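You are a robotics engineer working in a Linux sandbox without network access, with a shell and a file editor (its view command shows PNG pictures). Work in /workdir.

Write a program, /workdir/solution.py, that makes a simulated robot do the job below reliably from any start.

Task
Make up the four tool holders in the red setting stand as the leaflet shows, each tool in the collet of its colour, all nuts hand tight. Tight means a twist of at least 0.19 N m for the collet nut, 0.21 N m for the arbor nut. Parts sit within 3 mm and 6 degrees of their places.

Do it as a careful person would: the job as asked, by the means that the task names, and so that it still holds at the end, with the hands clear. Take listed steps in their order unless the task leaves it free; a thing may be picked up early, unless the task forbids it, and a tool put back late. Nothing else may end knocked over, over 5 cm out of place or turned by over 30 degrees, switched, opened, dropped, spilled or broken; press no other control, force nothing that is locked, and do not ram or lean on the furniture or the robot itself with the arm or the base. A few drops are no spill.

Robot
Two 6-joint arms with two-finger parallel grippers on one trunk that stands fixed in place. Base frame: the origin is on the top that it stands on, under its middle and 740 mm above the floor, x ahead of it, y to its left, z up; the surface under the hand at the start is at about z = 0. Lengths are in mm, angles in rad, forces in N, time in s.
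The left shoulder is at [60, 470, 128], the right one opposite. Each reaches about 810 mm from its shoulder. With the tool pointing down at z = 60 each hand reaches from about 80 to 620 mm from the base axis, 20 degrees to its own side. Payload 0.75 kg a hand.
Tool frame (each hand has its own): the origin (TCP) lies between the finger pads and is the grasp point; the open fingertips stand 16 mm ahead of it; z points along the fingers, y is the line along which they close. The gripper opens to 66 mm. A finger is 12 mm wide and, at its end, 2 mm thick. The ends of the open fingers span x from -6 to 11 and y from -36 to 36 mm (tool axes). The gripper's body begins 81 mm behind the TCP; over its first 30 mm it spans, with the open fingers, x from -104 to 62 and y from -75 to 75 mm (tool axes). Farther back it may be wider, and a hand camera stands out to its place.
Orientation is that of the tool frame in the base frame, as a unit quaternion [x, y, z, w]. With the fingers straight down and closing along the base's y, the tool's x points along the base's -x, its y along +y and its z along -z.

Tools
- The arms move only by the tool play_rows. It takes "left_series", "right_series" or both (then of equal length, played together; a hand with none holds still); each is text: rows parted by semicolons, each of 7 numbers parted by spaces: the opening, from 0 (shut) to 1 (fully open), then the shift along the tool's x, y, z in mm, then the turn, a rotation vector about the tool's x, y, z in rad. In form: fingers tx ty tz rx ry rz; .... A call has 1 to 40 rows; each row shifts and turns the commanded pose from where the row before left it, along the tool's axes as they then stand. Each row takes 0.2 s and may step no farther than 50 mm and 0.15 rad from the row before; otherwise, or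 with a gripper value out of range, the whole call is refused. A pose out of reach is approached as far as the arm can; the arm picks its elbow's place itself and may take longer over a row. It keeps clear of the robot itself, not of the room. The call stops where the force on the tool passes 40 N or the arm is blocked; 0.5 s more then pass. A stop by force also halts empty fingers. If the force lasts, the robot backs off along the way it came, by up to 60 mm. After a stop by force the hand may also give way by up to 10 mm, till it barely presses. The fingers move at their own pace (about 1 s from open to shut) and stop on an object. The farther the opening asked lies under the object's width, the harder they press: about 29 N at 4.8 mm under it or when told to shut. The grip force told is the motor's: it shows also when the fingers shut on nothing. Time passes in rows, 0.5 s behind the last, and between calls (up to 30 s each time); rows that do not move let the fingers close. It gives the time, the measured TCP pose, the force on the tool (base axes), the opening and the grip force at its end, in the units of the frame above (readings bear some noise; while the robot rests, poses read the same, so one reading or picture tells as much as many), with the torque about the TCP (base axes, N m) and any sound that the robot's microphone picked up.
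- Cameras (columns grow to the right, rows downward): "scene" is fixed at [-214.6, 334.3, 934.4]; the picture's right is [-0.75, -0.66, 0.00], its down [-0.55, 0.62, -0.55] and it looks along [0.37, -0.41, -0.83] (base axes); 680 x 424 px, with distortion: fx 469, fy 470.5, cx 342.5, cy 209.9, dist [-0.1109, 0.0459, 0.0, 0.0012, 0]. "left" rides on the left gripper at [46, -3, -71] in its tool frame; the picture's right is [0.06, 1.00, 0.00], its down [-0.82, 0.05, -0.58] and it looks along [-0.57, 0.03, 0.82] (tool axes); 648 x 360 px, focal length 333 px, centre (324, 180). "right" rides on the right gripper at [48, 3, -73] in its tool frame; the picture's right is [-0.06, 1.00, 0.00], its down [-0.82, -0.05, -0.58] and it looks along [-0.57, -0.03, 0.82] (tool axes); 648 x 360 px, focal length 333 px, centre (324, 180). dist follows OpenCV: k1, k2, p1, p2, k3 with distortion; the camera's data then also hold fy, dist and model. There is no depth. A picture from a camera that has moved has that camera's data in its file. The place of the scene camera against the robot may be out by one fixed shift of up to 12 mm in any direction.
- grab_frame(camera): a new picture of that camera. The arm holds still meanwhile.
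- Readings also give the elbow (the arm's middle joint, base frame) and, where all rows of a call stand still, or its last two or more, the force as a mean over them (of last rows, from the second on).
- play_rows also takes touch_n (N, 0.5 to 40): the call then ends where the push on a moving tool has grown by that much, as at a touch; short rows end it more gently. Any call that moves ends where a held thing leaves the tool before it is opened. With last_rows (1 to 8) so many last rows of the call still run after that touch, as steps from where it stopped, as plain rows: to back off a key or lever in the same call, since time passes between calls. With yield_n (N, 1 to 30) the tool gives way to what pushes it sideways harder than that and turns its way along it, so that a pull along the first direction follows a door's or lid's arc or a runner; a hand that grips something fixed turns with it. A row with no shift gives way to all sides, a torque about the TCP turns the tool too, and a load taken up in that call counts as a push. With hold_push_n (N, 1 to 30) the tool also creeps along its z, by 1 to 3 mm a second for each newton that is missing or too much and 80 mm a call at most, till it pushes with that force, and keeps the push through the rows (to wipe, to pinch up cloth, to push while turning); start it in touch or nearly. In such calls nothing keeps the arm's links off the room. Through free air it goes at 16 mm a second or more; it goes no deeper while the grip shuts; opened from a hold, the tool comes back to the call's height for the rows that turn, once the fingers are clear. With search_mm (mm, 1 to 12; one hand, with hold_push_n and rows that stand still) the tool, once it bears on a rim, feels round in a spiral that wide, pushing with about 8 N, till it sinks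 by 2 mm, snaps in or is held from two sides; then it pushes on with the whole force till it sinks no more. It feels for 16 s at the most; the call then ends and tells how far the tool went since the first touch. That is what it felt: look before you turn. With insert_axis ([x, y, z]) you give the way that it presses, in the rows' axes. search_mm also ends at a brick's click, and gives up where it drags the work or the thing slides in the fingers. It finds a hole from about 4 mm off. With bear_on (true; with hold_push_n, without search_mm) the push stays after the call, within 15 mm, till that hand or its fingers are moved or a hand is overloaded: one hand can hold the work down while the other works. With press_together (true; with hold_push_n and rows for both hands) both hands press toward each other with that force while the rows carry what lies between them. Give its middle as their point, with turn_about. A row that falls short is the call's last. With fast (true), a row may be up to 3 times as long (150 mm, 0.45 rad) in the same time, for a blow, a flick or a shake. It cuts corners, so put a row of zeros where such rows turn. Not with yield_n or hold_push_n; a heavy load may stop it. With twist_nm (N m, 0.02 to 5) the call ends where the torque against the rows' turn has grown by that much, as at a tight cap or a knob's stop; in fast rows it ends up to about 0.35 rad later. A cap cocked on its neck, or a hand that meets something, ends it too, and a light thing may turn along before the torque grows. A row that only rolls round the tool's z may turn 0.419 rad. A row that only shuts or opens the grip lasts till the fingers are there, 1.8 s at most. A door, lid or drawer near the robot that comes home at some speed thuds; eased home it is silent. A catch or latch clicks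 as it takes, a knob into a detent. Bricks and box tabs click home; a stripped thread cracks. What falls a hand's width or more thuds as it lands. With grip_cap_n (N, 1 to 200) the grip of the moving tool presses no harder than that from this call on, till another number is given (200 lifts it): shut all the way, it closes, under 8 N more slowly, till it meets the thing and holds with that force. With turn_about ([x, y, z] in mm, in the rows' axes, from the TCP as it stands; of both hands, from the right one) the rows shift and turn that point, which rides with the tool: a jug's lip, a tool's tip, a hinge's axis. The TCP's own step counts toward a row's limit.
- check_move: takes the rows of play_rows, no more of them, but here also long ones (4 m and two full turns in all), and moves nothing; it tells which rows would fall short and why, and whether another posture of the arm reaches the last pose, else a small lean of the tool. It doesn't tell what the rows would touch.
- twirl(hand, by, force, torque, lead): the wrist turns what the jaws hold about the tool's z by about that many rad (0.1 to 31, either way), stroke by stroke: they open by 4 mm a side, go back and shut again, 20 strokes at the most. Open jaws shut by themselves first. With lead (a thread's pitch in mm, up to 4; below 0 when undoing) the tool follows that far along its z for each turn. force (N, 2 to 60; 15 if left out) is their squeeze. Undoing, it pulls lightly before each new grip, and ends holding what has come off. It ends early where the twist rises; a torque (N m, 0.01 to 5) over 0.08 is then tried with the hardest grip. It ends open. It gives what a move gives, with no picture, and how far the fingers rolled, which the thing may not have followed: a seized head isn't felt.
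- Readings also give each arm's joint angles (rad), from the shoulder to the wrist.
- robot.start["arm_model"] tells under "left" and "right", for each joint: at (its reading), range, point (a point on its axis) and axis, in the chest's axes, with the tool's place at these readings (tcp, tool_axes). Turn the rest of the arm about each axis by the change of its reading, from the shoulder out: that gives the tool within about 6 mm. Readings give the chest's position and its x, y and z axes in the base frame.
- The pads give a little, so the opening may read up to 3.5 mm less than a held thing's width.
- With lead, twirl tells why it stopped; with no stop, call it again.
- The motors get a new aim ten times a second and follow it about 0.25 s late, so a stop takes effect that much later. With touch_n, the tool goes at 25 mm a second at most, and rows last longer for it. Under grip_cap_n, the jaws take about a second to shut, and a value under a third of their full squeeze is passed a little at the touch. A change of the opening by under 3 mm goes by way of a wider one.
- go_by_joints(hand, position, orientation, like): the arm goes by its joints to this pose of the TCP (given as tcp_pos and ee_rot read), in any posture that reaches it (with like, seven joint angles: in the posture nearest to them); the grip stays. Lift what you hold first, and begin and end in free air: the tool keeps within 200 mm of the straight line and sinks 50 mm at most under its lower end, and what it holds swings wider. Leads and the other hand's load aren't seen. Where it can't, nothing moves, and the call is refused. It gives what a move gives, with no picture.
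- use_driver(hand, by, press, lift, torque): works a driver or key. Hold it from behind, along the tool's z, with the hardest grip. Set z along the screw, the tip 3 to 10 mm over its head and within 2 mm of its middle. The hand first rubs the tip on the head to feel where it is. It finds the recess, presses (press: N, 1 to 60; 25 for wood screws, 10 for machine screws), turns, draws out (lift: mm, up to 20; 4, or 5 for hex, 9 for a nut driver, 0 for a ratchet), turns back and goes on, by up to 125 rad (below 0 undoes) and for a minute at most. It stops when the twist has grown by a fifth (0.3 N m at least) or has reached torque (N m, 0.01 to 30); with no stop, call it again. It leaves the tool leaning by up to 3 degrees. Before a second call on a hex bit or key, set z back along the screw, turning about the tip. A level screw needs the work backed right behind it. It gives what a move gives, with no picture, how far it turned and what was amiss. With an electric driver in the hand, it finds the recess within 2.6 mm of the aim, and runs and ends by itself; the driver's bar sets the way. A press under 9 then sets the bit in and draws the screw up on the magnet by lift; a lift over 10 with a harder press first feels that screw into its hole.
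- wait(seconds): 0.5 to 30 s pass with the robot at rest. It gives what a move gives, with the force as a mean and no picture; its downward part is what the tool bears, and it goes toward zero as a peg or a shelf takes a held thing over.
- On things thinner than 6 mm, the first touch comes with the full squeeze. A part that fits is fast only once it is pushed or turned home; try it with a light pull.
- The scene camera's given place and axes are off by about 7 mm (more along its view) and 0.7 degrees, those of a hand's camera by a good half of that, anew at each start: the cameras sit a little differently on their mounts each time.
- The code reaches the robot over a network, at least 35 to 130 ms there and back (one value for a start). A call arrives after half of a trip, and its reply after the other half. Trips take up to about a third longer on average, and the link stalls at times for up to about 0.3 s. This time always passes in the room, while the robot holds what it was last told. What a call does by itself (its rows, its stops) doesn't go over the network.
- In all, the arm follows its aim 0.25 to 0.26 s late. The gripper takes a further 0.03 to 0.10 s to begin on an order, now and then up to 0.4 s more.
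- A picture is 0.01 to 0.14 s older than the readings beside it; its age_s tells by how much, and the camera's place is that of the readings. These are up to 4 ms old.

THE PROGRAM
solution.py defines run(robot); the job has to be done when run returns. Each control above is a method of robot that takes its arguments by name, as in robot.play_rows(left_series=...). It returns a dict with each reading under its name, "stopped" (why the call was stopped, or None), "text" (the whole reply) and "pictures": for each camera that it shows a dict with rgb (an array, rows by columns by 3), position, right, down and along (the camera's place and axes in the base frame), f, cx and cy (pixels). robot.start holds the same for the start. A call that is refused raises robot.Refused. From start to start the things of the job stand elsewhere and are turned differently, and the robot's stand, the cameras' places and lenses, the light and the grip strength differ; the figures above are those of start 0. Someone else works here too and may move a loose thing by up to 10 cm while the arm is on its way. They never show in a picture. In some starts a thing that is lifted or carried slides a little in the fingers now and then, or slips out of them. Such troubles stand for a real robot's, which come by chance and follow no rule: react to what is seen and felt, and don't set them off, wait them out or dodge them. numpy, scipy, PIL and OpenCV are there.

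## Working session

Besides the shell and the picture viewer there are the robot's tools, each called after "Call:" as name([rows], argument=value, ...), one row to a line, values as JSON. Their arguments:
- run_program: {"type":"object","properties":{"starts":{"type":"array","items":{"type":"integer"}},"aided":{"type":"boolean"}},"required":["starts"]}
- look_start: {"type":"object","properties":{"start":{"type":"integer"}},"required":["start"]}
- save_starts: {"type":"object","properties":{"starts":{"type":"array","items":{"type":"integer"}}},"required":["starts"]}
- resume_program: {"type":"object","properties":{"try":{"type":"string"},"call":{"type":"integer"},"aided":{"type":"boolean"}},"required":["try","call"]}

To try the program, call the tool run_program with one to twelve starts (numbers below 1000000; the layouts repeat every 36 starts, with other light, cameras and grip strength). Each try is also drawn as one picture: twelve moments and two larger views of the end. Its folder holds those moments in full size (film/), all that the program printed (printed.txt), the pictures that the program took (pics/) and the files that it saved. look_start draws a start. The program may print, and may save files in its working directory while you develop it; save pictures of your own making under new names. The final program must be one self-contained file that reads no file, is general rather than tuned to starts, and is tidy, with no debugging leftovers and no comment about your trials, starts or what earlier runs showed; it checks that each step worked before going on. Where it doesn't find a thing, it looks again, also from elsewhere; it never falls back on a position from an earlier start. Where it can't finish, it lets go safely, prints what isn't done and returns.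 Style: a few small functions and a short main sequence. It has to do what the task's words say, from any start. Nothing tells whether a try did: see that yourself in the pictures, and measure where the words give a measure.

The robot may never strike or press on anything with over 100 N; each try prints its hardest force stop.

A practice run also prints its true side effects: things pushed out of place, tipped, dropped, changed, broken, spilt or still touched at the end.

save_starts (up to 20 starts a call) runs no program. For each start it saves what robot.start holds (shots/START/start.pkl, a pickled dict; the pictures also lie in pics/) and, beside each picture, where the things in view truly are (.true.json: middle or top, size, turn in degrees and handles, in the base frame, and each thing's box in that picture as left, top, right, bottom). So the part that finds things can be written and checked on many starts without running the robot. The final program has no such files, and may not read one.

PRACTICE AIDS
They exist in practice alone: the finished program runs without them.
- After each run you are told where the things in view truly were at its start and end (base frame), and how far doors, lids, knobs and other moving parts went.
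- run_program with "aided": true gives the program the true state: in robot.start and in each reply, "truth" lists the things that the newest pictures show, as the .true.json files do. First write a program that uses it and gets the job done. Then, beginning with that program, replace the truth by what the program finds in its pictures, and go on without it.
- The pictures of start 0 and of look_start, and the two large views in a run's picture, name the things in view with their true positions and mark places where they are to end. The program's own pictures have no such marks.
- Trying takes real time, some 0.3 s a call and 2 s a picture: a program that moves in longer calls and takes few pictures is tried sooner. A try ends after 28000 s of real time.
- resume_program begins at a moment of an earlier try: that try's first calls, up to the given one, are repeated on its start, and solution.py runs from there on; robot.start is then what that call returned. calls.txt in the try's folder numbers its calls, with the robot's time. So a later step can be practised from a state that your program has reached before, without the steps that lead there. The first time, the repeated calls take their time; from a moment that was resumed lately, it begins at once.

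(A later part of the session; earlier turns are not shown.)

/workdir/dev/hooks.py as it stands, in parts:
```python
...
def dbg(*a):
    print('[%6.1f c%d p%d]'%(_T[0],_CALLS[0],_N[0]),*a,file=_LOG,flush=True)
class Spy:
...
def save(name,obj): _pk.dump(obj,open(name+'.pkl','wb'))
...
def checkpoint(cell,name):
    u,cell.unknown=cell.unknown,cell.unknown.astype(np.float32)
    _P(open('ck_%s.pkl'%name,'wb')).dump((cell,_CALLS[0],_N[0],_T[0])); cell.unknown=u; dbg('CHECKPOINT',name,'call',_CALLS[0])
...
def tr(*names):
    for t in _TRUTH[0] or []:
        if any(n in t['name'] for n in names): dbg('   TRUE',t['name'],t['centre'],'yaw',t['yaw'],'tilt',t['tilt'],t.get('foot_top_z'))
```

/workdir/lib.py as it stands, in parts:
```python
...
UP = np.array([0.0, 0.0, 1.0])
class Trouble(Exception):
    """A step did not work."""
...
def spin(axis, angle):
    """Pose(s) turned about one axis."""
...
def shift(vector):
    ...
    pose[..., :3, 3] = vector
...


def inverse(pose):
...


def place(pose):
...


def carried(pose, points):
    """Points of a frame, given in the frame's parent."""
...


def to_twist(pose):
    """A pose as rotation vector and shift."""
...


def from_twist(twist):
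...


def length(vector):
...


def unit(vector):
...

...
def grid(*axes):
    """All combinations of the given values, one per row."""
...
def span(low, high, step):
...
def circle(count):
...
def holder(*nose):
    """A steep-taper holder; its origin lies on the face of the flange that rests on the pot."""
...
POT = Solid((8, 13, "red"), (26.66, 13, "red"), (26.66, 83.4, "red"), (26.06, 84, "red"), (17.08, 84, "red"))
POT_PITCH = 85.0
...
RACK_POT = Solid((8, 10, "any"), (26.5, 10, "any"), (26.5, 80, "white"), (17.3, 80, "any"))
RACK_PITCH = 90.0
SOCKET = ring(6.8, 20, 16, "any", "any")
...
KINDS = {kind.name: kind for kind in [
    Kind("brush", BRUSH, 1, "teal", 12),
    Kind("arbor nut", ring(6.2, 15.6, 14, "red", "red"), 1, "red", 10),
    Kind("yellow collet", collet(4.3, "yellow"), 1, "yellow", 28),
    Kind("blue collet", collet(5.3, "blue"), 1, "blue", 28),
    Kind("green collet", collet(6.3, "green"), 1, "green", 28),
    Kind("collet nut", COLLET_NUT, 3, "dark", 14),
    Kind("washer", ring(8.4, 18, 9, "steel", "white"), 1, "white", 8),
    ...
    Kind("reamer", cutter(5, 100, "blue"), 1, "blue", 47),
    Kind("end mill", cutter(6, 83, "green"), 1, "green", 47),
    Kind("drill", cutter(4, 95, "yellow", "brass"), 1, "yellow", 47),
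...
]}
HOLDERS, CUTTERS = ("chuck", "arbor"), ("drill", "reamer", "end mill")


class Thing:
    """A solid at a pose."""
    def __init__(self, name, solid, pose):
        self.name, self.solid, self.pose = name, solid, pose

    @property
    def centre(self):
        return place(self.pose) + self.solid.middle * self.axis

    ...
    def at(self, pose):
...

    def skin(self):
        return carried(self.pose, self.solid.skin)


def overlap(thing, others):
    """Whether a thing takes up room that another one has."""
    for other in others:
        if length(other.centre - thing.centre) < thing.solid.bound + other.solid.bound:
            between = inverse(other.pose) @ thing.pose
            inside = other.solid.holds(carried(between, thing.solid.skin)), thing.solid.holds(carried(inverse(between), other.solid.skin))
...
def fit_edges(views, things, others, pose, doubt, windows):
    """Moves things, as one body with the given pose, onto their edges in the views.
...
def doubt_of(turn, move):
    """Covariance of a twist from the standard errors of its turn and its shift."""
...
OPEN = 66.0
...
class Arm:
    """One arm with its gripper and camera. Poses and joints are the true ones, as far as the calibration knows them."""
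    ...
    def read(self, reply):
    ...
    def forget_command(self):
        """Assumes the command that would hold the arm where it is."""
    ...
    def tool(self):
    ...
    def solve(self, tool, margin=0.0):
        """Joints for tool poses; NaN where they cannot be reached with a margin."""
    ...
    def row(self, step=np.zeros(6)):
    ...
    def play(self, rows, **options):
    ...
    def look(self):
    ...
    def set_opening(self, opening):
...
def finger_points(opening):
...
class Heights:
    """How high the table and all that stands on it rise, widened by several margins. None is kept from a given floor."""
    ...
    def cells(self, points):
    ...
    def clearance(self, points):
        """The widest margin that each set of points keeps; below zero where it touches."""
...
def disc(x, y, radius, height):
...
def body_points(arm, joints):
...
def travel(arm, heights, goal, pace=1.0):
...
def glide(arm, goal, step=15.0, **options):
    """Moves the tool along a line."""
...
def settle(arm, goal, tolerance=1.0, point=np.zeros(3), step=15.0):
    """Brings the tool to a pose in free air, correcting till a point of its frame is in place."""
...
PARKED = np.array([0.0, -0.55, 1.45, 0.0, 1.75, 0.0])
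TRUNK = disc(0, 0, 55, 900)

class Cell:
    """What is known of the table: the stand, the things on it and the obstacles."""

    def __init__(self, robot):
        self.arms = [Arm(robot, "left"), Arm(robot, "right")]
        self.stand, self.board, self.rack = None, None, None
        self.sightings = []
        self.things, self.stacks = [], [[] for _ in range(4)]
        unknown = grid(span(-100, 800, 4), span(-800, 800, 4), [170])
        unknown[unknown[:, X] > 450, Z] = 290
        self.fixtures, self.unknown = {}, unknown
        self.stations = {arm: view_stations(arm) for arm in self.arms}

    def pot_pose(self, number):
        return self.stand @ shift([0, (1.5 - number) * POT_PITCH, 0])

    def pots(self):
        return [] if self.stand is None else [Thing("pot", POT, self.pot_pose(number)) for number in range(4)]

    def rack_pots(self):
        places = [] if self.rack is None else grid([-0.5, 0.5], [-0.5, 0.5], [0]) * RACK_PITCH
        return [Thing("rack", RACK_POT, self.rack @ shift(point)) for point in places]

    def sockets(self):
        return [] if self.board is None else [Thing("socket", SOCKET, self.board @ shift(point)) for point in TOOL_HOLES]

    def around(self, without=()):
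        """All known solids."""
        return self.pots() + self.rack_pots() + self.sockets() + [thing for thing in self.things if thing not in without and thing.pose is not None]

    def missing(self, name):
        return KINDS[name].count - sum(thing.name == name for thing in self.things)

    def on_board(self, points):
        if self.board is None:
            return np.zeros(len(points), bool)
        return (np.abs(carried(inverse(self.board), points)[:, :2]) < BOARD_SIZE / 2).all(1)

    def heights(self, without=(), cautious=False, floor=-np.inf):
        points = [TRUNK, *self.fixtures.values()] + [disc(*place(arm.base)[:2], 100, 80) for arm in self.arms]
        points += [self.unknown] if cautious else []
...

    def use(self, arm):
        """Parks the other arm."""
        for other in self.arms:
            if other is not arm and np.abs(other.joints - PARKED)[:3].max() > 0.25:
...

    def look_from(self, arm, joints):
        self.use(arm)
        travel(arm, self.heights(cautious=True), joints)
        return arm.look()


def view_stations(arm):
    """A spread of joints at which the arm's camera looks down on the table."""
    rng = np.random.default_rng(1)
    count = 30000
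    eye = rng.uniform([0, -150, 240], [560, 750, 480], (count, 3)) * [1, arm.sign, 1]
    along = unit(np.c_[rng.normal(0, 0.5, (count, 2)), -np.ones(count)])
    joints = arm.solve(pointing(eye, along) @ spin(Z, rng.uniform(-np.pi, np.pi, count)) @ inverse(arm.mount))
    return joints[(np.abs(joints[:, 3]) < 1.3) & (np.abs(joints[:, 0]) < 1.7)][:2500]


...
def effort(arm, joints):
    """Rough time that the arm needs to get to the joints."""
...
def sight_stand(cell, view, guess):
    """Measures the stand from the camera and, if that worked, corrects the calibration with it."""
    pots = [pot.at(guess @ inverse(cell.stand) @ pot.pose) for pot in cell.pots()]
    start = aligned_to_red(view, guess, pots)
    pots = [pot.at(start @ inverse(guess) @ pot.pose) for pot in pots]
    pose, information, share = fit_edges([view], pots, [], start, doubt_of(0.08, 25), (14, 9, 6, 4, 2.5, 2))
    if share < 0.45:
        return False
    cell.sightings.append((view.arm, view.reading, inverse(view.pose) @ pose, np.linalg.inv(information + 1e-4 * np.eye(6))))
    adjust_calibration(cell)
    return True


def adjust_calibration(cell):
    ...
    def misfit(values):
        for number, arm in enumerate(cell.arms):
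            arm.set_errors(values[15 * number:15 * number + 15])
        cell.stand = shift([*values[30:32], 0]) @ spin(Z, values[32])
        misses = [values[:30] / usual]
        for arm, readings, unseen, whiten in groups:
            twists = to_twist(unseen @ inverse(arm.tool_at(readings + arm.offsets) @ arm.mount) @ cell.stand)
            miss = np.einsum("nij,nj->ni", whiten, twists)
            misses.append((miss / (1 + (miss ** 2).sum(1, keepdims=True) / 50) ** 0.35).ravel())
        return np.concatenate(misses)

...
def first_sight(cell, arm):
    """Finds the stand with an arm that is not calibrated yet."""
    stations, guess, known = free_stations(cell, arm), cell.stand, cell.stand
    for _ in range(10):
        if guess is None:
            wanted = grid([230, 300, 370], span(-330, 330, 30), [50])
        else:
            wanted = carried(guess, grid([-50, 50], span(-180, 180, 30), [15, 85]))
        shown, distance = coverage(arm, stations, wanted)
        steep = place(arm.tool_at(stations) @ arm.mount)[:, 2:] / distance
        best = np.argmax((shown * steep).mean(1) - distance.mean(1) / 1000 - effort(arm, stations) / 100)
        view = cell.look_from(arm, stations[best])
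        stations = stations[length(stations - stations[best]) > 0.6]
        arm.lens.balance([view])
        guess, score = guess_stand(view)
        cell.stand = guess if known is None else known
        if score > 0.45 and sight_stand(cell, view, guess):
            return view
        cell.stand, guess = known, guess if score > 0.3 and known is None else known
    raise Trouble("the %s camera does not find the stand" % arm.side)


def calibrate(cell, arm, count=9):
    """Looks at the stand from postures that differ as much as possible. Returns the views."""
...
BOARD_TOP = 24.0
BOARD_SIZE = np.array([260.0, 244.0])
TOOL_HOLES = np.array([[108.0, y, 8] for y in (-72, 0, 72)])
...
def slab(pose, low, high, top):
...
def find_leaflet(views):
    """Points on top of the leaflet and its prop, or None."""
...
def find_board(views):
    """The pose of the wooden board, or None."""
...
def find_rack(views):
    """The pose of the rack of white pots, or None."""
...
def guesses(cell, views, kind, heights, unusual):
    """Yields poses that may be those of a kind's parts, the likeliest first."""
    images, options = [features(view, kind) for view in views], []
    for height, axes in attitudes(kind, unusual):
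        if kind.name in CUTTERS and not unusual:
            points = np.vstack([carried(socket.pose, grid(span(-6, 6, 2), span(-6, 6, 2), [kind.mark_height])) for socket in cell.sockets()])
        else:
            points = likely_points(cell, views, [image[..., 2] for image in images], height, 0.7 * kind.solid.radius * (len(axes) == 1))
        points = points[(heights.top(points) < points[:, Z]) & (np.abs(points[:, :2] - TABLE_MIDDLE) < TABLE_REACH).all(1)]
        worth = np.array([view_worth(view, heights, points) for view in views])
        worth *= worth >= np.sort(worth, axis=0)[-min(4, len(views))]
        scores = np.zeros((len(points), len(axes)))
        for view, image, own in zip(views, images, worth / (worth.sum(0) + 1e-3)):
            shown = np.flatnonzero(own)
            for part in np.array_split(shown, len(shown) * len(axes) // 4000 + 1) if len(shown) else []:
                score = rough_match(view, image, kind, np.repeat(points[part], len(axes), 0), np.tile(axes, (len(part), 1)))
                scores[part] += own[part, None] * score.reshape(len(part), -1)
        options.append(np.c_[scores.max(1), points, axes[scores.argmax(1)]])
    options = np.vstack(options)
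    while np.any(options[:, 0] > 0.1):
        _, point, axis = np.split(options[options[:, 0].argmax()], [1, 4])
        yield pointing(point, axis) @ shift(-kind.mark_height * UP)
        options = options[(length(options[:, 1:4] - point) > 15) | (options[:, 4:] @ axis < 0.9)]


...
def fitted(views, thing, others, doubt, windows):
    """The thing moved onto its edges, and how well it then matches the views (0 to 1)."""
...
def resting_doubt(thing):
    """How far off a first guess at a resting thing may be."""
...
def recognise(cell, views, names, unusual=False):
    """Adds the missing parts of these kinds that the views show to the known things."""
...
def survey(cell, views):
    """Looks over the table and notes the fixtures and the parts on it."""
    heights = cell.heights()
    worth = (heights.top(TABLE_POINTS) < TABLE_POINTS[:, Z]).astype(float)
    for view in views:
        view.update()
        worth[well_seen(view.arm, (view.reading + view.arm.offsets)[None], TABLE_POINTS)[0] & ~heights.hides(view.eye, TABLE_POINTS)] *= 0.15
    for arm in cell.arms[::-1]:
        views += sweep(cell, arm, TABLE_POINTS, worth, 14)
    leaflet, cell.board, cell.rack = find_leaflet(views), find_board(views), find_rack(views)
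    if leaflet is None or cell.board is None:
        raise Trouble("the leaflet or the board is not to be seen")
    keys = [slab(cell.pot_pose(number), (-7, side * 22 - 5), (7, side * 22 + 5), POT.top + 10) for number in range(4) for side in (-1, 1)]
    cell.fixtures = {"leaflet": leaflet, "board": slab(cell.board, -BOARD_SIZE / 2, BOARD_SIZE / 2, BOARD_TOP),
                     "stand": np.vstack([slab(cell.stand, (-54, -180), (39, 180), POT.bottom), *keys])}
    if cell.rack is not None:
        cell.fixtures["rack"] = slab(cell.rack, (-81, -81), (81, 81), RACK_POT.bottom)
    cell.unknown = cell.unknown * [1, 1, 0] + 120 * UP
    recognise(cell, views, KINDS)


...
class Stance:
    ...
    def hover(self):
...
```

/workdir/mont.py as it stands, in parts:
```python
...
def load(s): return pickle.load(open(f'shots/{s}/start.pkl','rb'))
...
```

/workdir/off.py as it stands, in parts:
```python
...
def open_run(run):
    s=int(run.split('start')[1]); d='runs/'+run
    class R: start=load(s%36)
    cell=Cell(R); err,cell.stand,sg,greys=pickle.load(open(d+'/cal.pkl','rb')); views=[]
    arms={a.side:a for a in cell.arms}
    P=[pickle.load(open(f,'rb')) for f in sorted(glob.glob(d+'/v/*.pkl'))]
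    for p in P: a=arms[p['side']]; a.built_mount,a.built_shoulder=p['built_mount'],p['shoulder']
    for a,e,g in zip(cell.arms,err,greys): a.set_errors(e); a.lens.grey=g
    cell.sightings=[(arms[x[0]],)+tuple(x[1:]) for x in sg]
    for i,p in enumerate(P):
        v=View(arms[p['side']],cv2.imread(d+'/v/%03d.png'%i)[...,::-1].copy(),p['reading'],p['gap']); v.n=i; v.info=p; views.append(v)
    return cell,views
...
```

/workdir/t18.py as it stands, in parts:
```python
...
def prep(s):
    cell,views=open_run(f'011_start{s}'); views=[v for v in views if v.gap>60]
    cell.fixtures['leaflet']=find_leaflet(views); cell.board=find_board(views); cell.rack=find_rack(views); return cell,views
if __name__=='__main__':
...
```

View /workdir/tmp/a.png

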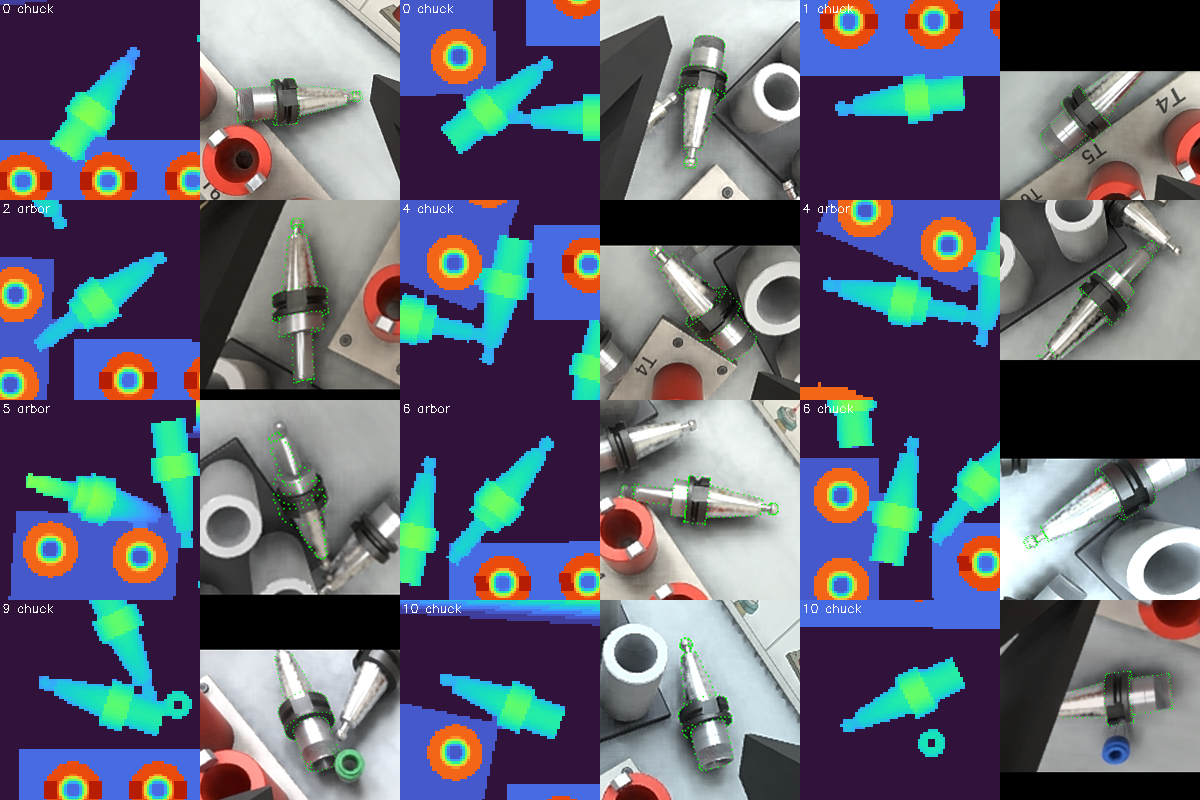

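```bash
cd /workdir && python - <<'EOF'
s=open('src/f_cell.py').read()
a=s.index('class Cell:'); b=s.index('def view_stations')
s=s[:a]+'''class Cell:
    """What is known of the table: the fixtures, the parts and the room that is not known to be free."""

    def __init__(self, robot):
        self.arms = [Arm(robot, "left"), Arm(robot, "right")]
        self.stations = {arm: view_stations(arm) for arm in self.arms}
        self.stand, self.board, self.sightings = None, None, []
        self.pots = [Thing("pot", POT, None) for _ in range(4)]
        self.rack_pots, self.sockets, self.slabs, self.things = [], [], [], []
        self.unknown = grid(span(-100, 800, 4), span(-800, 800, 4), [170])
        self.unknown[self.unknown[:, X] > 450, Z] = 290

    def set_stand(self, pose):
        self.stand = pose
        for number, pot in enumerate(self.pots):
            pot.pose = None if pose is None else pose @ shift([0, (1.5 - number) * POT_PITCH, 0])

    def around(self, without=()):
        """All solids whose place is known."""
        solids = self.pots + self.rack_pots + self.sockets + self.things
        return [thing for thing in solids if thing.pose is not None and thing not in without]

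    def column(self, point, without=()):
        """The upright solids that stand over or under a point."""
        return [thing for thing in self.around(without) if thing.axis[Z] > 0.95 and length((place(thing.pose) - point)[:2]) < 12]

    def missing(self, name):
        return KINDS[name].count - sum(thing.name == name for thing in self.things)

    def on_board(self, points):
        if self.board is None:
            return np.zeros(len(points), bool)
        return (np.abs(carried(inverse(self.board), points)[:, :2]) < BOARD_SIZE / 2).all(1)

    def heights(self, without=(), cautious=False, floor=-np.inf):
        points = [TRUNK, *self.slabs] + [disc(*place(arm.base)[:2], 100, 80) for arm in self.arms] + [self.unknown] * cautious
        return Heights(np.vstack(points + [thing.skin() for thing in self.around(without)]), floor)

    def move(self, arm, joints, pace=1.0):
        """Takes an arm to the joints, once the other one is parked."""
        for other in self.arms:
            if other is not arm and np.abs(other.joints - PARKED)[:3].max() > 0.25:
                travel(other, self.heights(cautious=True), np.r_[PARKED[:5], np.clip(other.joints[5], -1.5, 1.5)])
        travel(arm, self.heights(cautious=True), joints, pace)

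    def look_from(self, arm, joints):
        self.move(arm, joints)
        return arm.look()


'''+s[b:]
s=s.replace("cell.pots()","cell.pots").replace("cell.stand = shift([*values[30:32], 0]) @ spin(Z, values[32])","cell.set_stand(shift([*values[30:32], 0]) @ spin(Z, values[32]))")
s=s.replace("cell.stand = guess if known is None else known","cell.set_stand(guess if known is None else known)")
s=s.replace("        cell.stand, guess = known, guess if score > 0.3 and known is None else known","        cell.set_stand(known)\n        guess = guess if score > 0.3 and known is None else known")
open('src/f_cell.py','w').write(s)

s=open('src/h_parts.py').read()
s=s.replace("cell.sockets()","cell.sockets")
a=s.index("    leaflet, cell.board, cell.rack =")
s=s[:a]+'''    note_fixtures(cell, views)
    recognise(cell, views, KINDS)


def note_fixtures(cell, views):
    leaflet, cell.board, rack = find_leaflet(views), find_board(views), find_rack(views)
    if leaflet is None or cell.board is None:
        raise Trouble("the leaflet or the board is not to be seen")
    cell.slabs = [leaflet, slab(cell.board, -BOARD_SIZE / 2, BOARD_SIZE / 2, BOARD_TOP), slab(cell.stand, (-54, -180), (39, 180), POT.bottom)]
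    cell.sockets = [Thing("socket", SOCKET, cell.board @ shift(point)) for point in TOOL_HOLES]
    if rack is not None:
        cell.slabs.append(slab(rack, (-81, -81), (81, 81), RACK_POT.bottom))
        cell.rack_pots = [Thing("rack", RACK_POT, rack @ shift(point * RACK_PITCH)) for point in grid([-0.5, 0.5], [-0.5, 0.5], [0])]
    cell.unknown[:, Z] = 40


'''
open('src/h_parts.py','w').write(s)
s=open('src/b_solids.py').read()
s=s.replace('''        self.name, self.solid, self.pose = name, solid, pose

    @property
    def centre''','''        self.name, self.solid, self.pose = name, solid, pose
        self.fitted = False

    @property
    def centre''')
s=s.replace('''    def skin(self):
        return carried(self.pose, self.solid.skin)
''','''    def skin(self):
        return carried(self.pose, self.solid.skin)

    def top(self):
        return self.skin()[:, Z].max()

    def underside(self):
        return self.skin()[:, Z].min()
''')
open('src/b_solids.py','w').write(s)
s=open('off.py').read()
s=s.replace("err,cell.stand,sg,greys=pickle.load(open(d+'/cal.pkl','rb')); views=[]","err,st,sg,greys=pickle.load(open(d+'/cal.pkl','rb')); views=[]; cell.set_stand(st)")
open('off.py','w').write(s)
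s=open('t18.py').read()
s=s.replace("cell.fixtures['leaflet']=find_leaflet(views); cell.board=find_board(views); cell.rack=find_rack(views);","note_fixtures(cell,views);")
open('t18.py','w').write(s)
EOF
cat > src/i_plan.py <<'EOF'
# ---------------------------------------------------------------- planning a move

class Grip:
    """A way to hold a part: at a height of its axis, with the tool tilted from that axis and drawn back by some depth."""

    def __init__(self, height, width, tilt, depth, cost):
        self.height, self.width, self.tilt, self.cost = height, width, tilt, cost
        self.in_hand = shift([1.5, 0, depth]) @ spin(Y, np.pi + tilt) @ shift(-height * UP)


def grips(height, width, tilts, depths=(0,), cost=0.0):
    return [Grip(height, width, np.radians(side * tilt), depth, cost + min(tilt, 90) / 30 + depth / 4)
            for tilt in tilts for side in ((1, -1) if tilt else (1,)) for depth in depths]


SLIGHT, STEEP, ACROSS = (0, 12, 24), (40, 50, 60, 70, 80, 90), (60, 75, 90, 105, 120, 135)
HOLDER_GRIPS = (grips(10, 45, STEEP, (0, 8)) + grips(10, 45, (105, 120, 135), (0, 8))
                + grips(-16, 28, ACROSS, (0, 8), 4) + grips(-34, 23, ACROSS, (0, 8), 8))
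COLLET_GRIPS = grips(31, 25, SLIGHT + (36, 48)) + grips(26, 25, (45, 60, 75), (8,), 2)
GRIPS = {
    "chuck": grips(41, 32, SLIGHT) + HOLDER_GRIPS + grips(36, 32, ACROSS, (0, 8), 4),
    "arbor": grips(54, 16, SLIGHT) + HOLDER_GRIPS + grips(48, 16, ACROSS, (0, 8), 8),
    "yellow collet": COLLET_GRIPS, "blue collet": COLLET_GRIPS, "green collet": COLLET_GRIPS,
    "drill": grips(74, 8, SLIGHT + (36, 48, 60)) + grips(62, 8, (75, 90), (13.5,)),
    "reamer": grips(76, 10, SLIGHT + (36, 48, 60)) + grips(62, 10, (75, 90), (12.5,)),
    "end mill": grips(68, 12, SLIGHT + (36, 48, 60)) + grips(62, 12, (75, 90), (12,)),
    "collet nut": grips(19, 42, SLIGHT),
    "spacer": grips(19, 30, SLIGHT),
    "brush": grips(19, 55, SLIGHT),
    "washer": grips(18.5, 36, SLIGHT),
    "arbor nut": grips(19, 30, SLIGHT),
}


class Place:
    """A pose at which a part is taken or let go, with what it goes into or onto there and the room around."""

    def __init__(self, cell, thing, pose, least_rise, final=False):
        self.pose, self.final = pose, final
        self.column = cell.column(place(pose), [thing]) if pose[Z, Z] > 0.95 else []
        self.mouth = max([other.top() - thing.at(pose).underside() for other in self.column], default=0.0)
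        self.rise = max(least_rise, self.mouth + 10)
        self.heights = cell.heights([thing, *self.column], floor=1 + BOARD_TOP * cell.on_board(thing.at(pose).centre[None])[0])


class Stance:
    """How an arm stands to take or give a part: the tool there and above, the opening, and a cost for the risk."""

    def __init__(self, arm, grip, tool, hover, opening, cost):
        self.arm, self.grip, self.tool, self.hover, self.opening, self.cost = arm, grip, tool, hover, opening, cost


def hovers(arm, tools, rise):
    """Tool poses above the given ones, leaning a little where the arm's reach ends, and their joints."""
    poses = shift(rise * UP) @ tools
    joints = arm.solve(poses, 0.07)
    outward = unit((place(tools[0]) - place(arm.base)) * [1, 1, 0])
    for lean in (0.1, 0.2):
        short = np.isnan(joints[:, 0])
        poses[short, :3, :3] = Rotation.from_rotvec(lean * np.cross(outward, UP)).as_matrix() @ tools[short, :3, :3]
        joints[short] = arm.solve(poses[short], 0.07)
    return poses, joints


def stance(arm, grip, where, in_hand=None, prefer=lambda joints: 0.1 * np.abs(joints[:, 5])):
    """The best way round a part's axis to hold it at a place, or None."""
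    tools = where.pose @ spin(Z, circle(48)) @ inverse(grip.in_hand if in_hand is None else in_hand)
    joints = arm.solve(tools, 0.1)
    reached = ~np.isnan(joints[:, 0]) & (np.abs(tools[:, Z, Y]) < 0.45) & (tools[:, Z, Z] < 0.1)
    if not reached.any():
        return None
    tools, joints = tools[reached], joints[reached]
    above, above_joints = hovers(arm, tools, where.rise)
    cost = grip.cost + 6 * np.abs(tools[:, Z, Y]) + 0.3 * np.abs(joints[:, 3]) + prefer(joints) + 10 * length(above[:, :3, Z] - tools[:, :3, Z])
    cost += np.where(np.abs(above_joints - joints).max(1) < 0.8, 0, 99)
    cost += np.interp(where.heights.clearance(body_points(arm, joints)), [0, 2.5, 5, 10, 15, 25], [99, 9, 4, 1.5, 0.5, 0])
    openings = np.minimum(grip.width + np.array([16, 7]), OPEN)
    kept = [where.heights.clearance(carried(tools, finger_points(opening))) for opening in openings]
    costs = cost + np.interp(kept, [-2.5, 0, 2.5, 5, 10], [99, 7, 3, 1, 0]) + [[0], [1.5]]
    wide, best = np.unravel_index(costs.argmin(), costs.shape)
    return Stance(arm, grip, tools[best], above[best], openings[wide], costs.min()) if costs.min() < 99 else None


def stances(where, ways):
    """The stances at a place for ways of holding, these being pairs of arm and grip."""
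    return {way: found for way in ways if (found := stance(*way, where))}


def cheapest(first, second):
    """The cost and the way of holding that serve two places best."""
    return min([(first[way].cost + second[way].cost, way) for way in first if way in second], key=lambda entry: entry[0], default=(np.inf, None))


def table_spots(cell, thing, count):
    """Roomy spots on the table that lie well apart, those between the arms first."""
    spots = grid(span(120, 420, 10), span(-560, 560, 10), [0])
    heights = cell.heights([thing])
    room = cv2.distanceTransform((heights.layers[..., 0] < 1).astype(np.uint8), cv2.DIST_L2, 3)[heights.cells(spots)] * heights.CELL
    needed = 70 if thing.name in HOLDERS + CUTTERS else thing.solid.radius + 22
    farthest = np.max([length(spots - place(arm.base)) for arm in cell.arms], axis=0)
    worth, chosen = np.where(room > 0.7 * needed, 6 * np.minimum(room, needed + 10) - farthest, -np.inf), []
    while len(chosen) < count and np.isfinite(worth.max()):
        chosen.append(spots[worth.argmax()])
        worth[length(spots - chosen[-1]) < needed] = -np.inf
    return chosen


def resting_poses(cell, thing):
    """Poses in which a part can wait for another grip or for the other arm."""
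    if thing.name in CUTTERS:
        collets = [other for other in cell.things if other.fitted and other.name in COLLETS and other.solid.start[0, 0] > thing.solid.radius]
        return [other.pose for other in collets if not any(part.name in CUTTERS for part in cell.column(other.centre))]
    if thing.name not in HOLDERS:
        return [shift(spot) for spot in table_spots(cell, thing, 5)]
    poses = [pot.pose @ shift(LET_GO[thing.name] * UP) for pot in cell.pots if cell.column(pot.centre) == [pot]]
    for spot in table_spots(cell, thing, 4):
        lying = shift(spot + 22 * UP) @ spin(Z, circle(8)) @ spin(Y, np.pi / 2) @ shift(-thing.solid.middle * UP)
        poses += list(lying)
    return poses


def plan_move(cell, thing, pot):
    """The next move of a part toward its pot: the cost of the whole way, the stance to take it, and where it goes."""
    ways = [(arm, grip) for arm in cell.arms for grip in GRIPS[thing.name]]
    goal = Place(cell, thing, pot.pose @ shift(LET_GO[thing.name] * UP), 25, final=True)
    takes = stances(Place(cell, thing, thing.pose, 55), ways)
    gives = stances(goal, [way for way in ways if fit_for_pot(thing, way[1])])
    cost, way = cheapest(takes, gives)
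    best = cost, takes.get(way), goal
    if cost > 12:
        likely = [way for found in (takes, gives) for arm in cell.arms
                  for way in sorted([way for way in found if way[0] is arm], key=lambda way: found[way].cost)[:5]]
        for pose in resting_poses(cell, thing):
            rest = Place(cell, thing, pose, 45)
            if rest.column or rest.heights.clearance(thing.at(pose).skin()[None] + 2 * UP)[0] >= 10:
                there = stances(rest, dict.fromkeys(likely))
                cost, way = cheapest(takes, {way: there[way] for way in there if fit_for_pot(thing, way[1]) or not rest.column})
                cost += cheapest(there, gives)[0] + 3
                best = min(best, (cost, takes.get(way), rest), key=lambda plan: plan[0])
    return best


def fit_for_pot(thing, grip):
    """Whether a grip leaves free the end of the part that goes in first."""
    return grip.height > 0 and (grip.tilt == 0 or thing.name not in NUTS)


EOF
cat > src/j_work.py <<'EOF'
# ---------------------------------------------------------------- taking and giving

def close_to(arm):
    return lambda joints: 2 * length(joints - arm.joints)


def centred(in_hand):
    """A part's pose in the hand once the flat pads have closed on it."""
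    axis = unit(in_hand[:3, Z] * [1, 0, 1])
    return shift(place(in_hand) * [1, 0, 1]) @ spin(Y, np.arctan2(axis[X], axis[Z]))


def look_closely(cell, view, thing, doubt):
    """Measures a thing anew in a near view, if it is still there. Returns the match."""
    seen, match = fitted([view], thing, cell.around([thing]), doubt, (14, 9, 5, 3, 2))
    dbg("look", thing.name, "pic", view.n, "match %.2f" % match, seen.centre - thing.centre, "at", place(seen.pose), seen.axis)
    if match > 0.25:
        thing.pose = seen.pose
    return match


def pick(cell, thing, plan):
    arm, grip = plan.arm, plan.grip
    arm.opening = OPEN
    view = cell.look_from(arm, arm.solve(plan.hover))
    if look_closely(cell, view, thing, resting_doubt(thing)) < 0.25:
        raise Trouble("the %s is not where it was" % thing.name)
    plan = stance(arm, grip, Place(cell, thing, thing.pose, 50), prefer=close_to(arm))
    if plan is None:
        raise Trouble("no room for the fingers at the %s" % thing.name)
    arm.opening = plan.opening
    m1 = settle(arm, shift(min(30, thing.top() - thing.underside() + 5) * UP) @ plan.tool, 2.0)
    m2 = settle(arm, plan.tool, 1.5, step=8)
    before = arm.tool
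    arm.set_opening(0)
    dbg("gripped", thing.name, arm.side, "h %.0f tilt %.0f cost %.1f open %.0f miss %.1f %.1f gap %.1f" % (grip.height, np.degrees(grip.tilt), plan.cost, plan.opening, m1, m2, arm.gap), to_twist(inverse(before) @ arm.tool)[3:])
    if not grip.width - 5.5 < arm.gap < grip.width + 3:
        raise Trouble("the fingers missed the %s" % thing.name)
    arm.held, arm.in_hand, thing.pose = thing, centred(inverse(arm.tool) @ thing.pose), None
    glide(arm, plan.hover, 10)


def look_at_load(arm, view):
    """Measures how the part sits in the hand."""
    thing = arm.held.at(view.tool @ arm.in_hand)
    pose, _, share = fit_edges([view], [thing], [], view.tool, doubt_of([0.01, 0.08, 0.01], [2, 0.5, 2]), (14, 9, 5, 3, 2))
    dbg("load", thing.name, "pic", view.n, "share %.2f gap %.1f" % (share, arm.gap), to_twist(inverse(view.tool) @ pose) * [57, 57, 57, 1, 1, 1])
    if share > 0.25:
        arm.in_hand = inverse(view.tool) @ pose @ arm.in_hand


def sighted(view, where, load):
    """The pose of a place as this view has it; that takes out what is left of the arm's errors."""
    pose, _, share = fit_edges([view], where.column, [load], where.pose, doubt_of(0.002, [2, 2, 1]), (10, 6, 3, 2))
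    dbg("target share %.2f" % share, place(pose) - place(where.pose))
    return pose if share > 0.3 else where.pose


def carry(cell, arm, grip, where):
    """Takes the held part over a place, and returns the stance for giving it there."""
    plan = stance(arm, grip, where, arm.in_hand)
    if plan is None:
        raise Trouble("the %s cannot be taken to its place" % arm.held.name)
    cell.move(arm, arm.solve(plan.hover), 0.6 if arm.held.name in HOLDERS else 0.9)
    view = arm.look()
    look_at_load(arm, view)
    if where.column:
        where.pose = sighted(view, where, arm.held.at(view.tool @ arm.in_hand))
    plan = stance(arm, grip, where, arm.in_hand, close_to(arm))
    if plan is None:
        raise Trouble("the %s sits badly in the fingers" % arm.held.name)
    return plan


def part_way(plan, height):
    """The tool on its way down from the hover, when it is still so high."""
    share = min(1.0, height / (plan.hover[Z, 3] - plan.tool[Z, 3]))
    return plan.tool @ from_twist(share * to_twist(inverse(plan.tool) @ plan.hover))


def feel_in(arm):
    """Lets the held part seek its hole and pushes it home."""
    arm.play([arm.row()] * 3, hold_push_n=6, search_mm=4, insert_axis=[float(value) for value in -arm.in_hand[:3, Z]])
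    arm.forget_command()


def screw_on(arm):
    for _ in range(4):
        reply = arm.read(arm.robot.twirl(hand=arm.side, by=25, force=15, torque=0.3, lead=1.5))
        dbg("nut at", place(arm.tool @ arm.in_hand)); tr(arm.held.name)
        if reply["stopped"]:
            break
    arm.forget_command()
    arm.opening = arm.gap


def put(cell, plan, where):
    arm, thing = plan.arm, plan.arm.held
    nose = place(arm.in_hand) + thing.solid.bottom * arm.in_hand[:3, Z]
    miss = settle(arm, part_way(plan, where.mouth + 4), 2.0 if thing.name in HOLDERS else 1.0, nose)
    dbg("over", "miss %.1f" % miss, place(inverse(where.pose) @ arm.tool @ arm.in_hand))
    if thing.name in HOLDERS or not where.column:
        settle(arm, plan.tool, 1.5, step=8)
    elif thing.name in COLLETS:
        glide(arm, plan.tool, 5, free=False)
    else:
        if thing.name == "collet nut":
            settle(arm, part_way(plan, 12), 1.0, nose, 10)
        feel_in(arm)
    dbg("put at", place(inverse(where.pose) @ arm.tool @ arm.in_hand))
    if where.final and thing.name in NUTS:
        arm.look()
        screw_on(arm)
    arm.set_opening(plan.opening)
    thing.pose, arm.held = where.pose @ shift((SEATED[thing.name] - LET_GO[thing.name]) * bool(where.column) * UP), None
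    if thing.name in HOLDERS and where.column:
        thing.pose = thing.pose @ shift(KEY_HEIGHT * UP)
    glide(arm, part_way(plan, 25))
    arm.opening = OPEN
    glide(arm, plan.hover)


def turn_onto_keys(cell, holder):
    """Turns a holder in its pot, bearing down lightly, till the pot's keys drop into its slots."""
    where = Place(cell, holder, holder.pose, 0)
    where.rise = 45
    plans = [stance(arm, GRIPS[holder.name][0], where, prefer=lambda joints: 20 * (np.abs(joints[:, 5]) < 0.9)) for arm in cell.arms]
    plan = min(filter(None, plans), key=lambda plan: plan.cost + effort(plan.arm, plan.arm.solve(plan.hover)))
    arm = plan.arm
    arm.opening = OPEN
    look_closely(cell, cell.look_from(arm, arm.solve(plan.hover)), holder, doubt_of(0.01, [1, 1, 5]))
    plan = stance(arm, plan.grip, where, prefer=close_to(arm))
    arm.opening = plan.opening
    settle(arm, plan.tool, 1.5)
    arm.set_opening(0)
    z0, q0 = arm.tool[Z, 3], arm.joints[5]
    roll = arm.row(np.array([0, 0, -0.14 * np.sign(arm.joints[5]), 0, 0, 0]))
    if _N[0] % 2:
        glide(arm, shift(-7 * UP) @ arm.tool, free=False)
        arm.play([roll] * 25, twist_nm=0.25)
    else:
        arm.play([arm.row()] * 3 + [roll] * 25, twist_nm=0.25, hold_push_n=4)
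    dbg("keyed z", arm.tool[Z, 3] - z0, "turn", arm.joints[5] - q0)
    arm.forget_command()
    arm.set_opening(OPEN)
    glide(arm, shift(45 * UP) @ arm.tool)
    holder.pose = holder.pose @ shift(-KEY_HEIGHT * UP)
    return arm


def fit(cell, name, pot):
    for _ in range(4):
        t0 = _time.process_time()
        loose = [thing for thing in cell.things if thing.name == name and not thing.fitted]
        (cost, take, where), thing = min([(plan_move(cell, thing, pot), thing) for thing in loose], key=lambda entry: entry[0][0])
        dbg("PLAN", name, "cost %.1f" % cost, "from", thing.centre, "to", place(where.pose), where.pose[:3, Z], "cpu %.1f" % (_time.process_time() - t0))
        if take is None:
            raise Trouble("no way to take the %s" % name)
        pick(cell, thing, take)
        put(cell, carry(cell, take.arm, take.grip, where), where)
        arm = turn_onto_keys(cell, thing) if where.final and name in HOLDERS else take.arm
        pose = thing.pose
        look_closely(cell, arm.look(), thing, doubt_of(0.03, [1, 1, 5]) if where.column else resting_doubt(thing)); tr(name)
        if where.final:
            thing.fitted, thing.pose = True, pot.pose @ shift(SEATED[name] * UP)
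            return


EOF
python - <<'EOF'
s=open('/workdir/src/b_solids.py').read()
s=s.replace('''HOLDERS, CUTTERS = ("chuck", "arbor"), ("drill", "reamer", "end mill")
''','''HOLDERS, NUTS = ("chuck", "arbor"), ("collet nut", "arbor nut")
COLLETS, CUTTERS = ("yellow collet", "blue collet", "green collet"), ("drill", "reamer", "end mill")

# Heights of the parts' origins over the table: when fitted, and when the fingers let go of them or begin to screw.
SEATED = {**dict.fromkeys(HOLDERS, 85), **dict.fromkeys(COLLETS + CUTTERS, 120),
          "collet nut": 131, "spacer": 119, "brush": 135, "washer": 149, "arbor nut": 158}
LET_GO = {**SEATED, **dict.fromkeys(HOLDERS, 100), **dict.fromkeys(COLLETS, 127)}
KEY_HEIGHT = 7.0
''')
open('/workdir/src/b_solids.py','w').write(s)
EOF
rm src/i_hands.py
cat > dev/r5.py <<'EOF'
def run(robot):
    robot=Spy(robot); cell=Cell(robot); t0=_time.process_time()
    views=[v for arm in cell.arms for v in calibrate(cell,arm,10)]
    survey(cell,views)
    save('cal',([a.errors for a in cell.arms],cell.stand,[(s[0].side,)+s[1:] for s in cell.sightings],[a.lens.grey for a in cell.arms]))
    dbg([n for n in KINDS if cell.missing(n)]); checkpoint(cell,'survey')
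    try:
        for name,n in [('arbor',3),('chuck',2),('green collet',2),('end mill',2),('collet nut',2),('spacer',3),('brush',3),('washer',3),('arbor nut',3),('chuck',1),('chuck',0)]:
            fit(cell,name,cell.pots[n])
    except Trouble as e: print(e)
EOF
./build.sh dev/r5.py; cat > t25.py <<'EOF'
from t18 import *
import lib
lib.dbg=lambda *a:None
def surveyed(s):
    f='tmp/things2_%d.pkl'%s; cell,views=open_run(f'011_start{s}'); views=[v for v in views if v.gap>60]
    if os.path.exists(f):
        cell.slabs,cell.board,cell.rack_pots,cell.sockets,T=pickle.load(open(f,'rb')); cell.things=[Thing(n,KINDS[n].solid,p) for n,p in T]; cell.unknown[:,2]=40
    else:
        lib.sweep=lambda *a:[]; survey(cell,views); recognise(cell,views,HOLDERS,True)
        pickle.dump((cell.slabs,cell.board,cell.rack_pots,cell.sockets,[(t.name,t.pose) for t in cell.things]),open(f,'wb'))
    return cell,views
if __name__=='__main__':
  for s in map(int,sys.argv[1:]):
    cell,views=surveyed(s); print('start',s,place(cell.stand).round()[:2],end=' '); t0=time.time()
    for name,n in [('arbor',3),('chuck',2),('chuck',1),('chuck',0),*zip(COLLETS,range(3)),*zip(CUTTERS,range(3)),*zip(['collet nut']*3,range(3)),('spacer',3),('brush',3),('washer',3),('arbor nut',3)]:
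        print('|',name[:3],end=' ')
        for k in range(3):
            loose=[t for t in cell.things if t.name==name and not t.fitted]
            if not loose: print('none',end=''); break
            (c,take,where),t=min([(plan_move(cell,t,cell.pots[n]),t) for t in loose],key=lambda e:e[0][0])
            if take is None or c>999: print('FAIL',end=''); where.final=True
            else: print('%s%s%d/%.0f'%(take.arm.side[0].upper(),'h%d:'%take.grip.height if name in HOLDERS and take.grip.height!=10 else '',round(np.degrees(take.grip.tilt)),c),end='' if where.final else '>P ' if where.column else '>T ')
            t.pose=where.pose
            if where.final: t.fitted=True; t.pose=cell.pots[n].pose@shift(SEATED[name]*UP); break
    print(' %.0fs'%(time.time()-t0))
EOF
python t25.py 0 1 2 3 4 5 > tmp/o1 & python t25.py 6 7 8 9 10 11 > tmp/o2; wait; cat tmp/o1 tmp/o2
```

```text
start 0 [292.  28.] | arb L-50/5| chu L50/4| chu L-60/14| chu L-80/19| yel R36/3| blu R24/2| gre R0/0| dri R48/4| rea R24/2| end R0/0| col R0/3>T L0/0| col R0/3>T L0/0| col R0/0| spa R0/0| bru R0/0| was R0/0| arb R0/0 8s
start 1 [297. -70.] | arb L80/7| chu R-60/6| chu L50/6| chu L70/12| yel R12/1| blu R0/0| gre R0/0| dri R24/2| rea R0/0| end R0/0| col R0/3>T L0/0| col R0/0| col R0/0| spa R0/0| bru R0/0| was R0/0| arb R0/0 5s
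start 2 [299.  79.] | arb L90/13| chu L50/4| chu L-50/6| chu L-80/6| yel L0/0| blu R36/3| gre R12/1| dri R-60/5| rea R36/2| end none| col R0/3>T L0/0| col R0/3>T L0/0| col R0/3>T L0/0| spa R0/0| bru R0/0| was R0/0| arb R0/0 5s
start 3 [298. 132.] | arb L-70/7| chu L-40/3| chu L-70/6| chu L-80/7| yel L-24/2| blu R48/4| gre R24/2| dri R24/6>P L0/0| rea none| end R-24/2| col R0/3>T L0/0| col R0/3>T L0/0| col R0/3>T L0/0| spa R0/0| bru R0/0| was R0/0| arb R0/0 4s
start 4 [297.  79.] | arb L60/17| chu L50/4| chu L90/7| chu Lh-16:105/36>T L60/4| yel L0/0| blu L0/0| gre R12/1| dri R-60/5| rea R36/2| end R-12/1| col R0/3>T L0/0| col R0/3>T L0/0| col R0/3>T L0/0| spa R0/0| bru R0/0| was R0/0| arb R0/0 7s
start 5 [245.  80.] | arb Lh54:-12/3| chu L-70/6| chu L80/7| chu L-80/10| yel R48/4| blu R-24/2| gre L0/0| dri R48/5| rea R36/2| end R12/1| col R0/4>T L0/1| col R0/4>T L0/1| col R0/2| spa R0/0| bru R0/0| was R0/0| arb R0/0 4s
start 6 [238.  82.] | arb L-80/16| chu L-60/5| chu L80/7| chu Lh36:-90/27| yel L0/1| blu R-24/2| gre R0/1| dri R48/5| rea R36/2| end R12/1| col R0/4>T L0/0| col R0/4>T L0/0| col R0/2| spa R0/0| bru R0/0| was R0/0| arb R0/0 6s
start 7 [247.  80.] | arb L80/9| chu L50/6| chu L90/7| chu none| yel R-48/4| blu R-24/2| gre R0/0| dri R48/5| rea R36/2| end R12/1| col R0/4>T L0/1| col R0/4>T L0/1| col R0/2| spa R0/0| bru R0/0| was R0/0| arb R0/0 3s
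start 8 [300. -71.] | arb L-50/5| chu R-70/6| chu R80/8| chu L-80/6| yel R12/1| blu R0/0| gre R0/0| dri R24/2| rea R0/0| end R0/0| col R0/3>T L0/0| col R0/0| col R0/0| spa R0/0| bru R0/0| was R0/0| arb R0/0 5s
start 9 [288. 130.] | arb L80/8| chu L-60/5| chu L-80/12| chu L90/10| yel L0/0| blu R48/4| gre L0/1| dri R24/6>P L0/0| rea none| end R24/2| col R0/3>T L0/0| col R0/3>T L0/0| col none| spa R0/0| bru R0/0| was R0/0| arb R0/0 6s
start 10 [298.  29.] | arb R-40/4| chu R-70/8| chu L-70/11| chu L90/14| yel R36/2| blu L0/1| gre R12/1| dri R48/4| rea R24/2| end R0/0| col R0/3>T L0/0| col R0/3>T L0/0| col R0/0| spa R0/0| bru R0/0| was R0/0| arb R0/0 7s
start 11 [298. -69.] | arb L-50/5| chu R-60/5| chu L70/7| chu L90/7| yel R12/1| blu R0/0| gre R0/1| dri R24/2| rea R0/0| end R0/0| col R0/3>T L0/0| col R0/0| col R0/0| spa R0/0| bru R0/0| was R0/0| arb R0/0 3s
```

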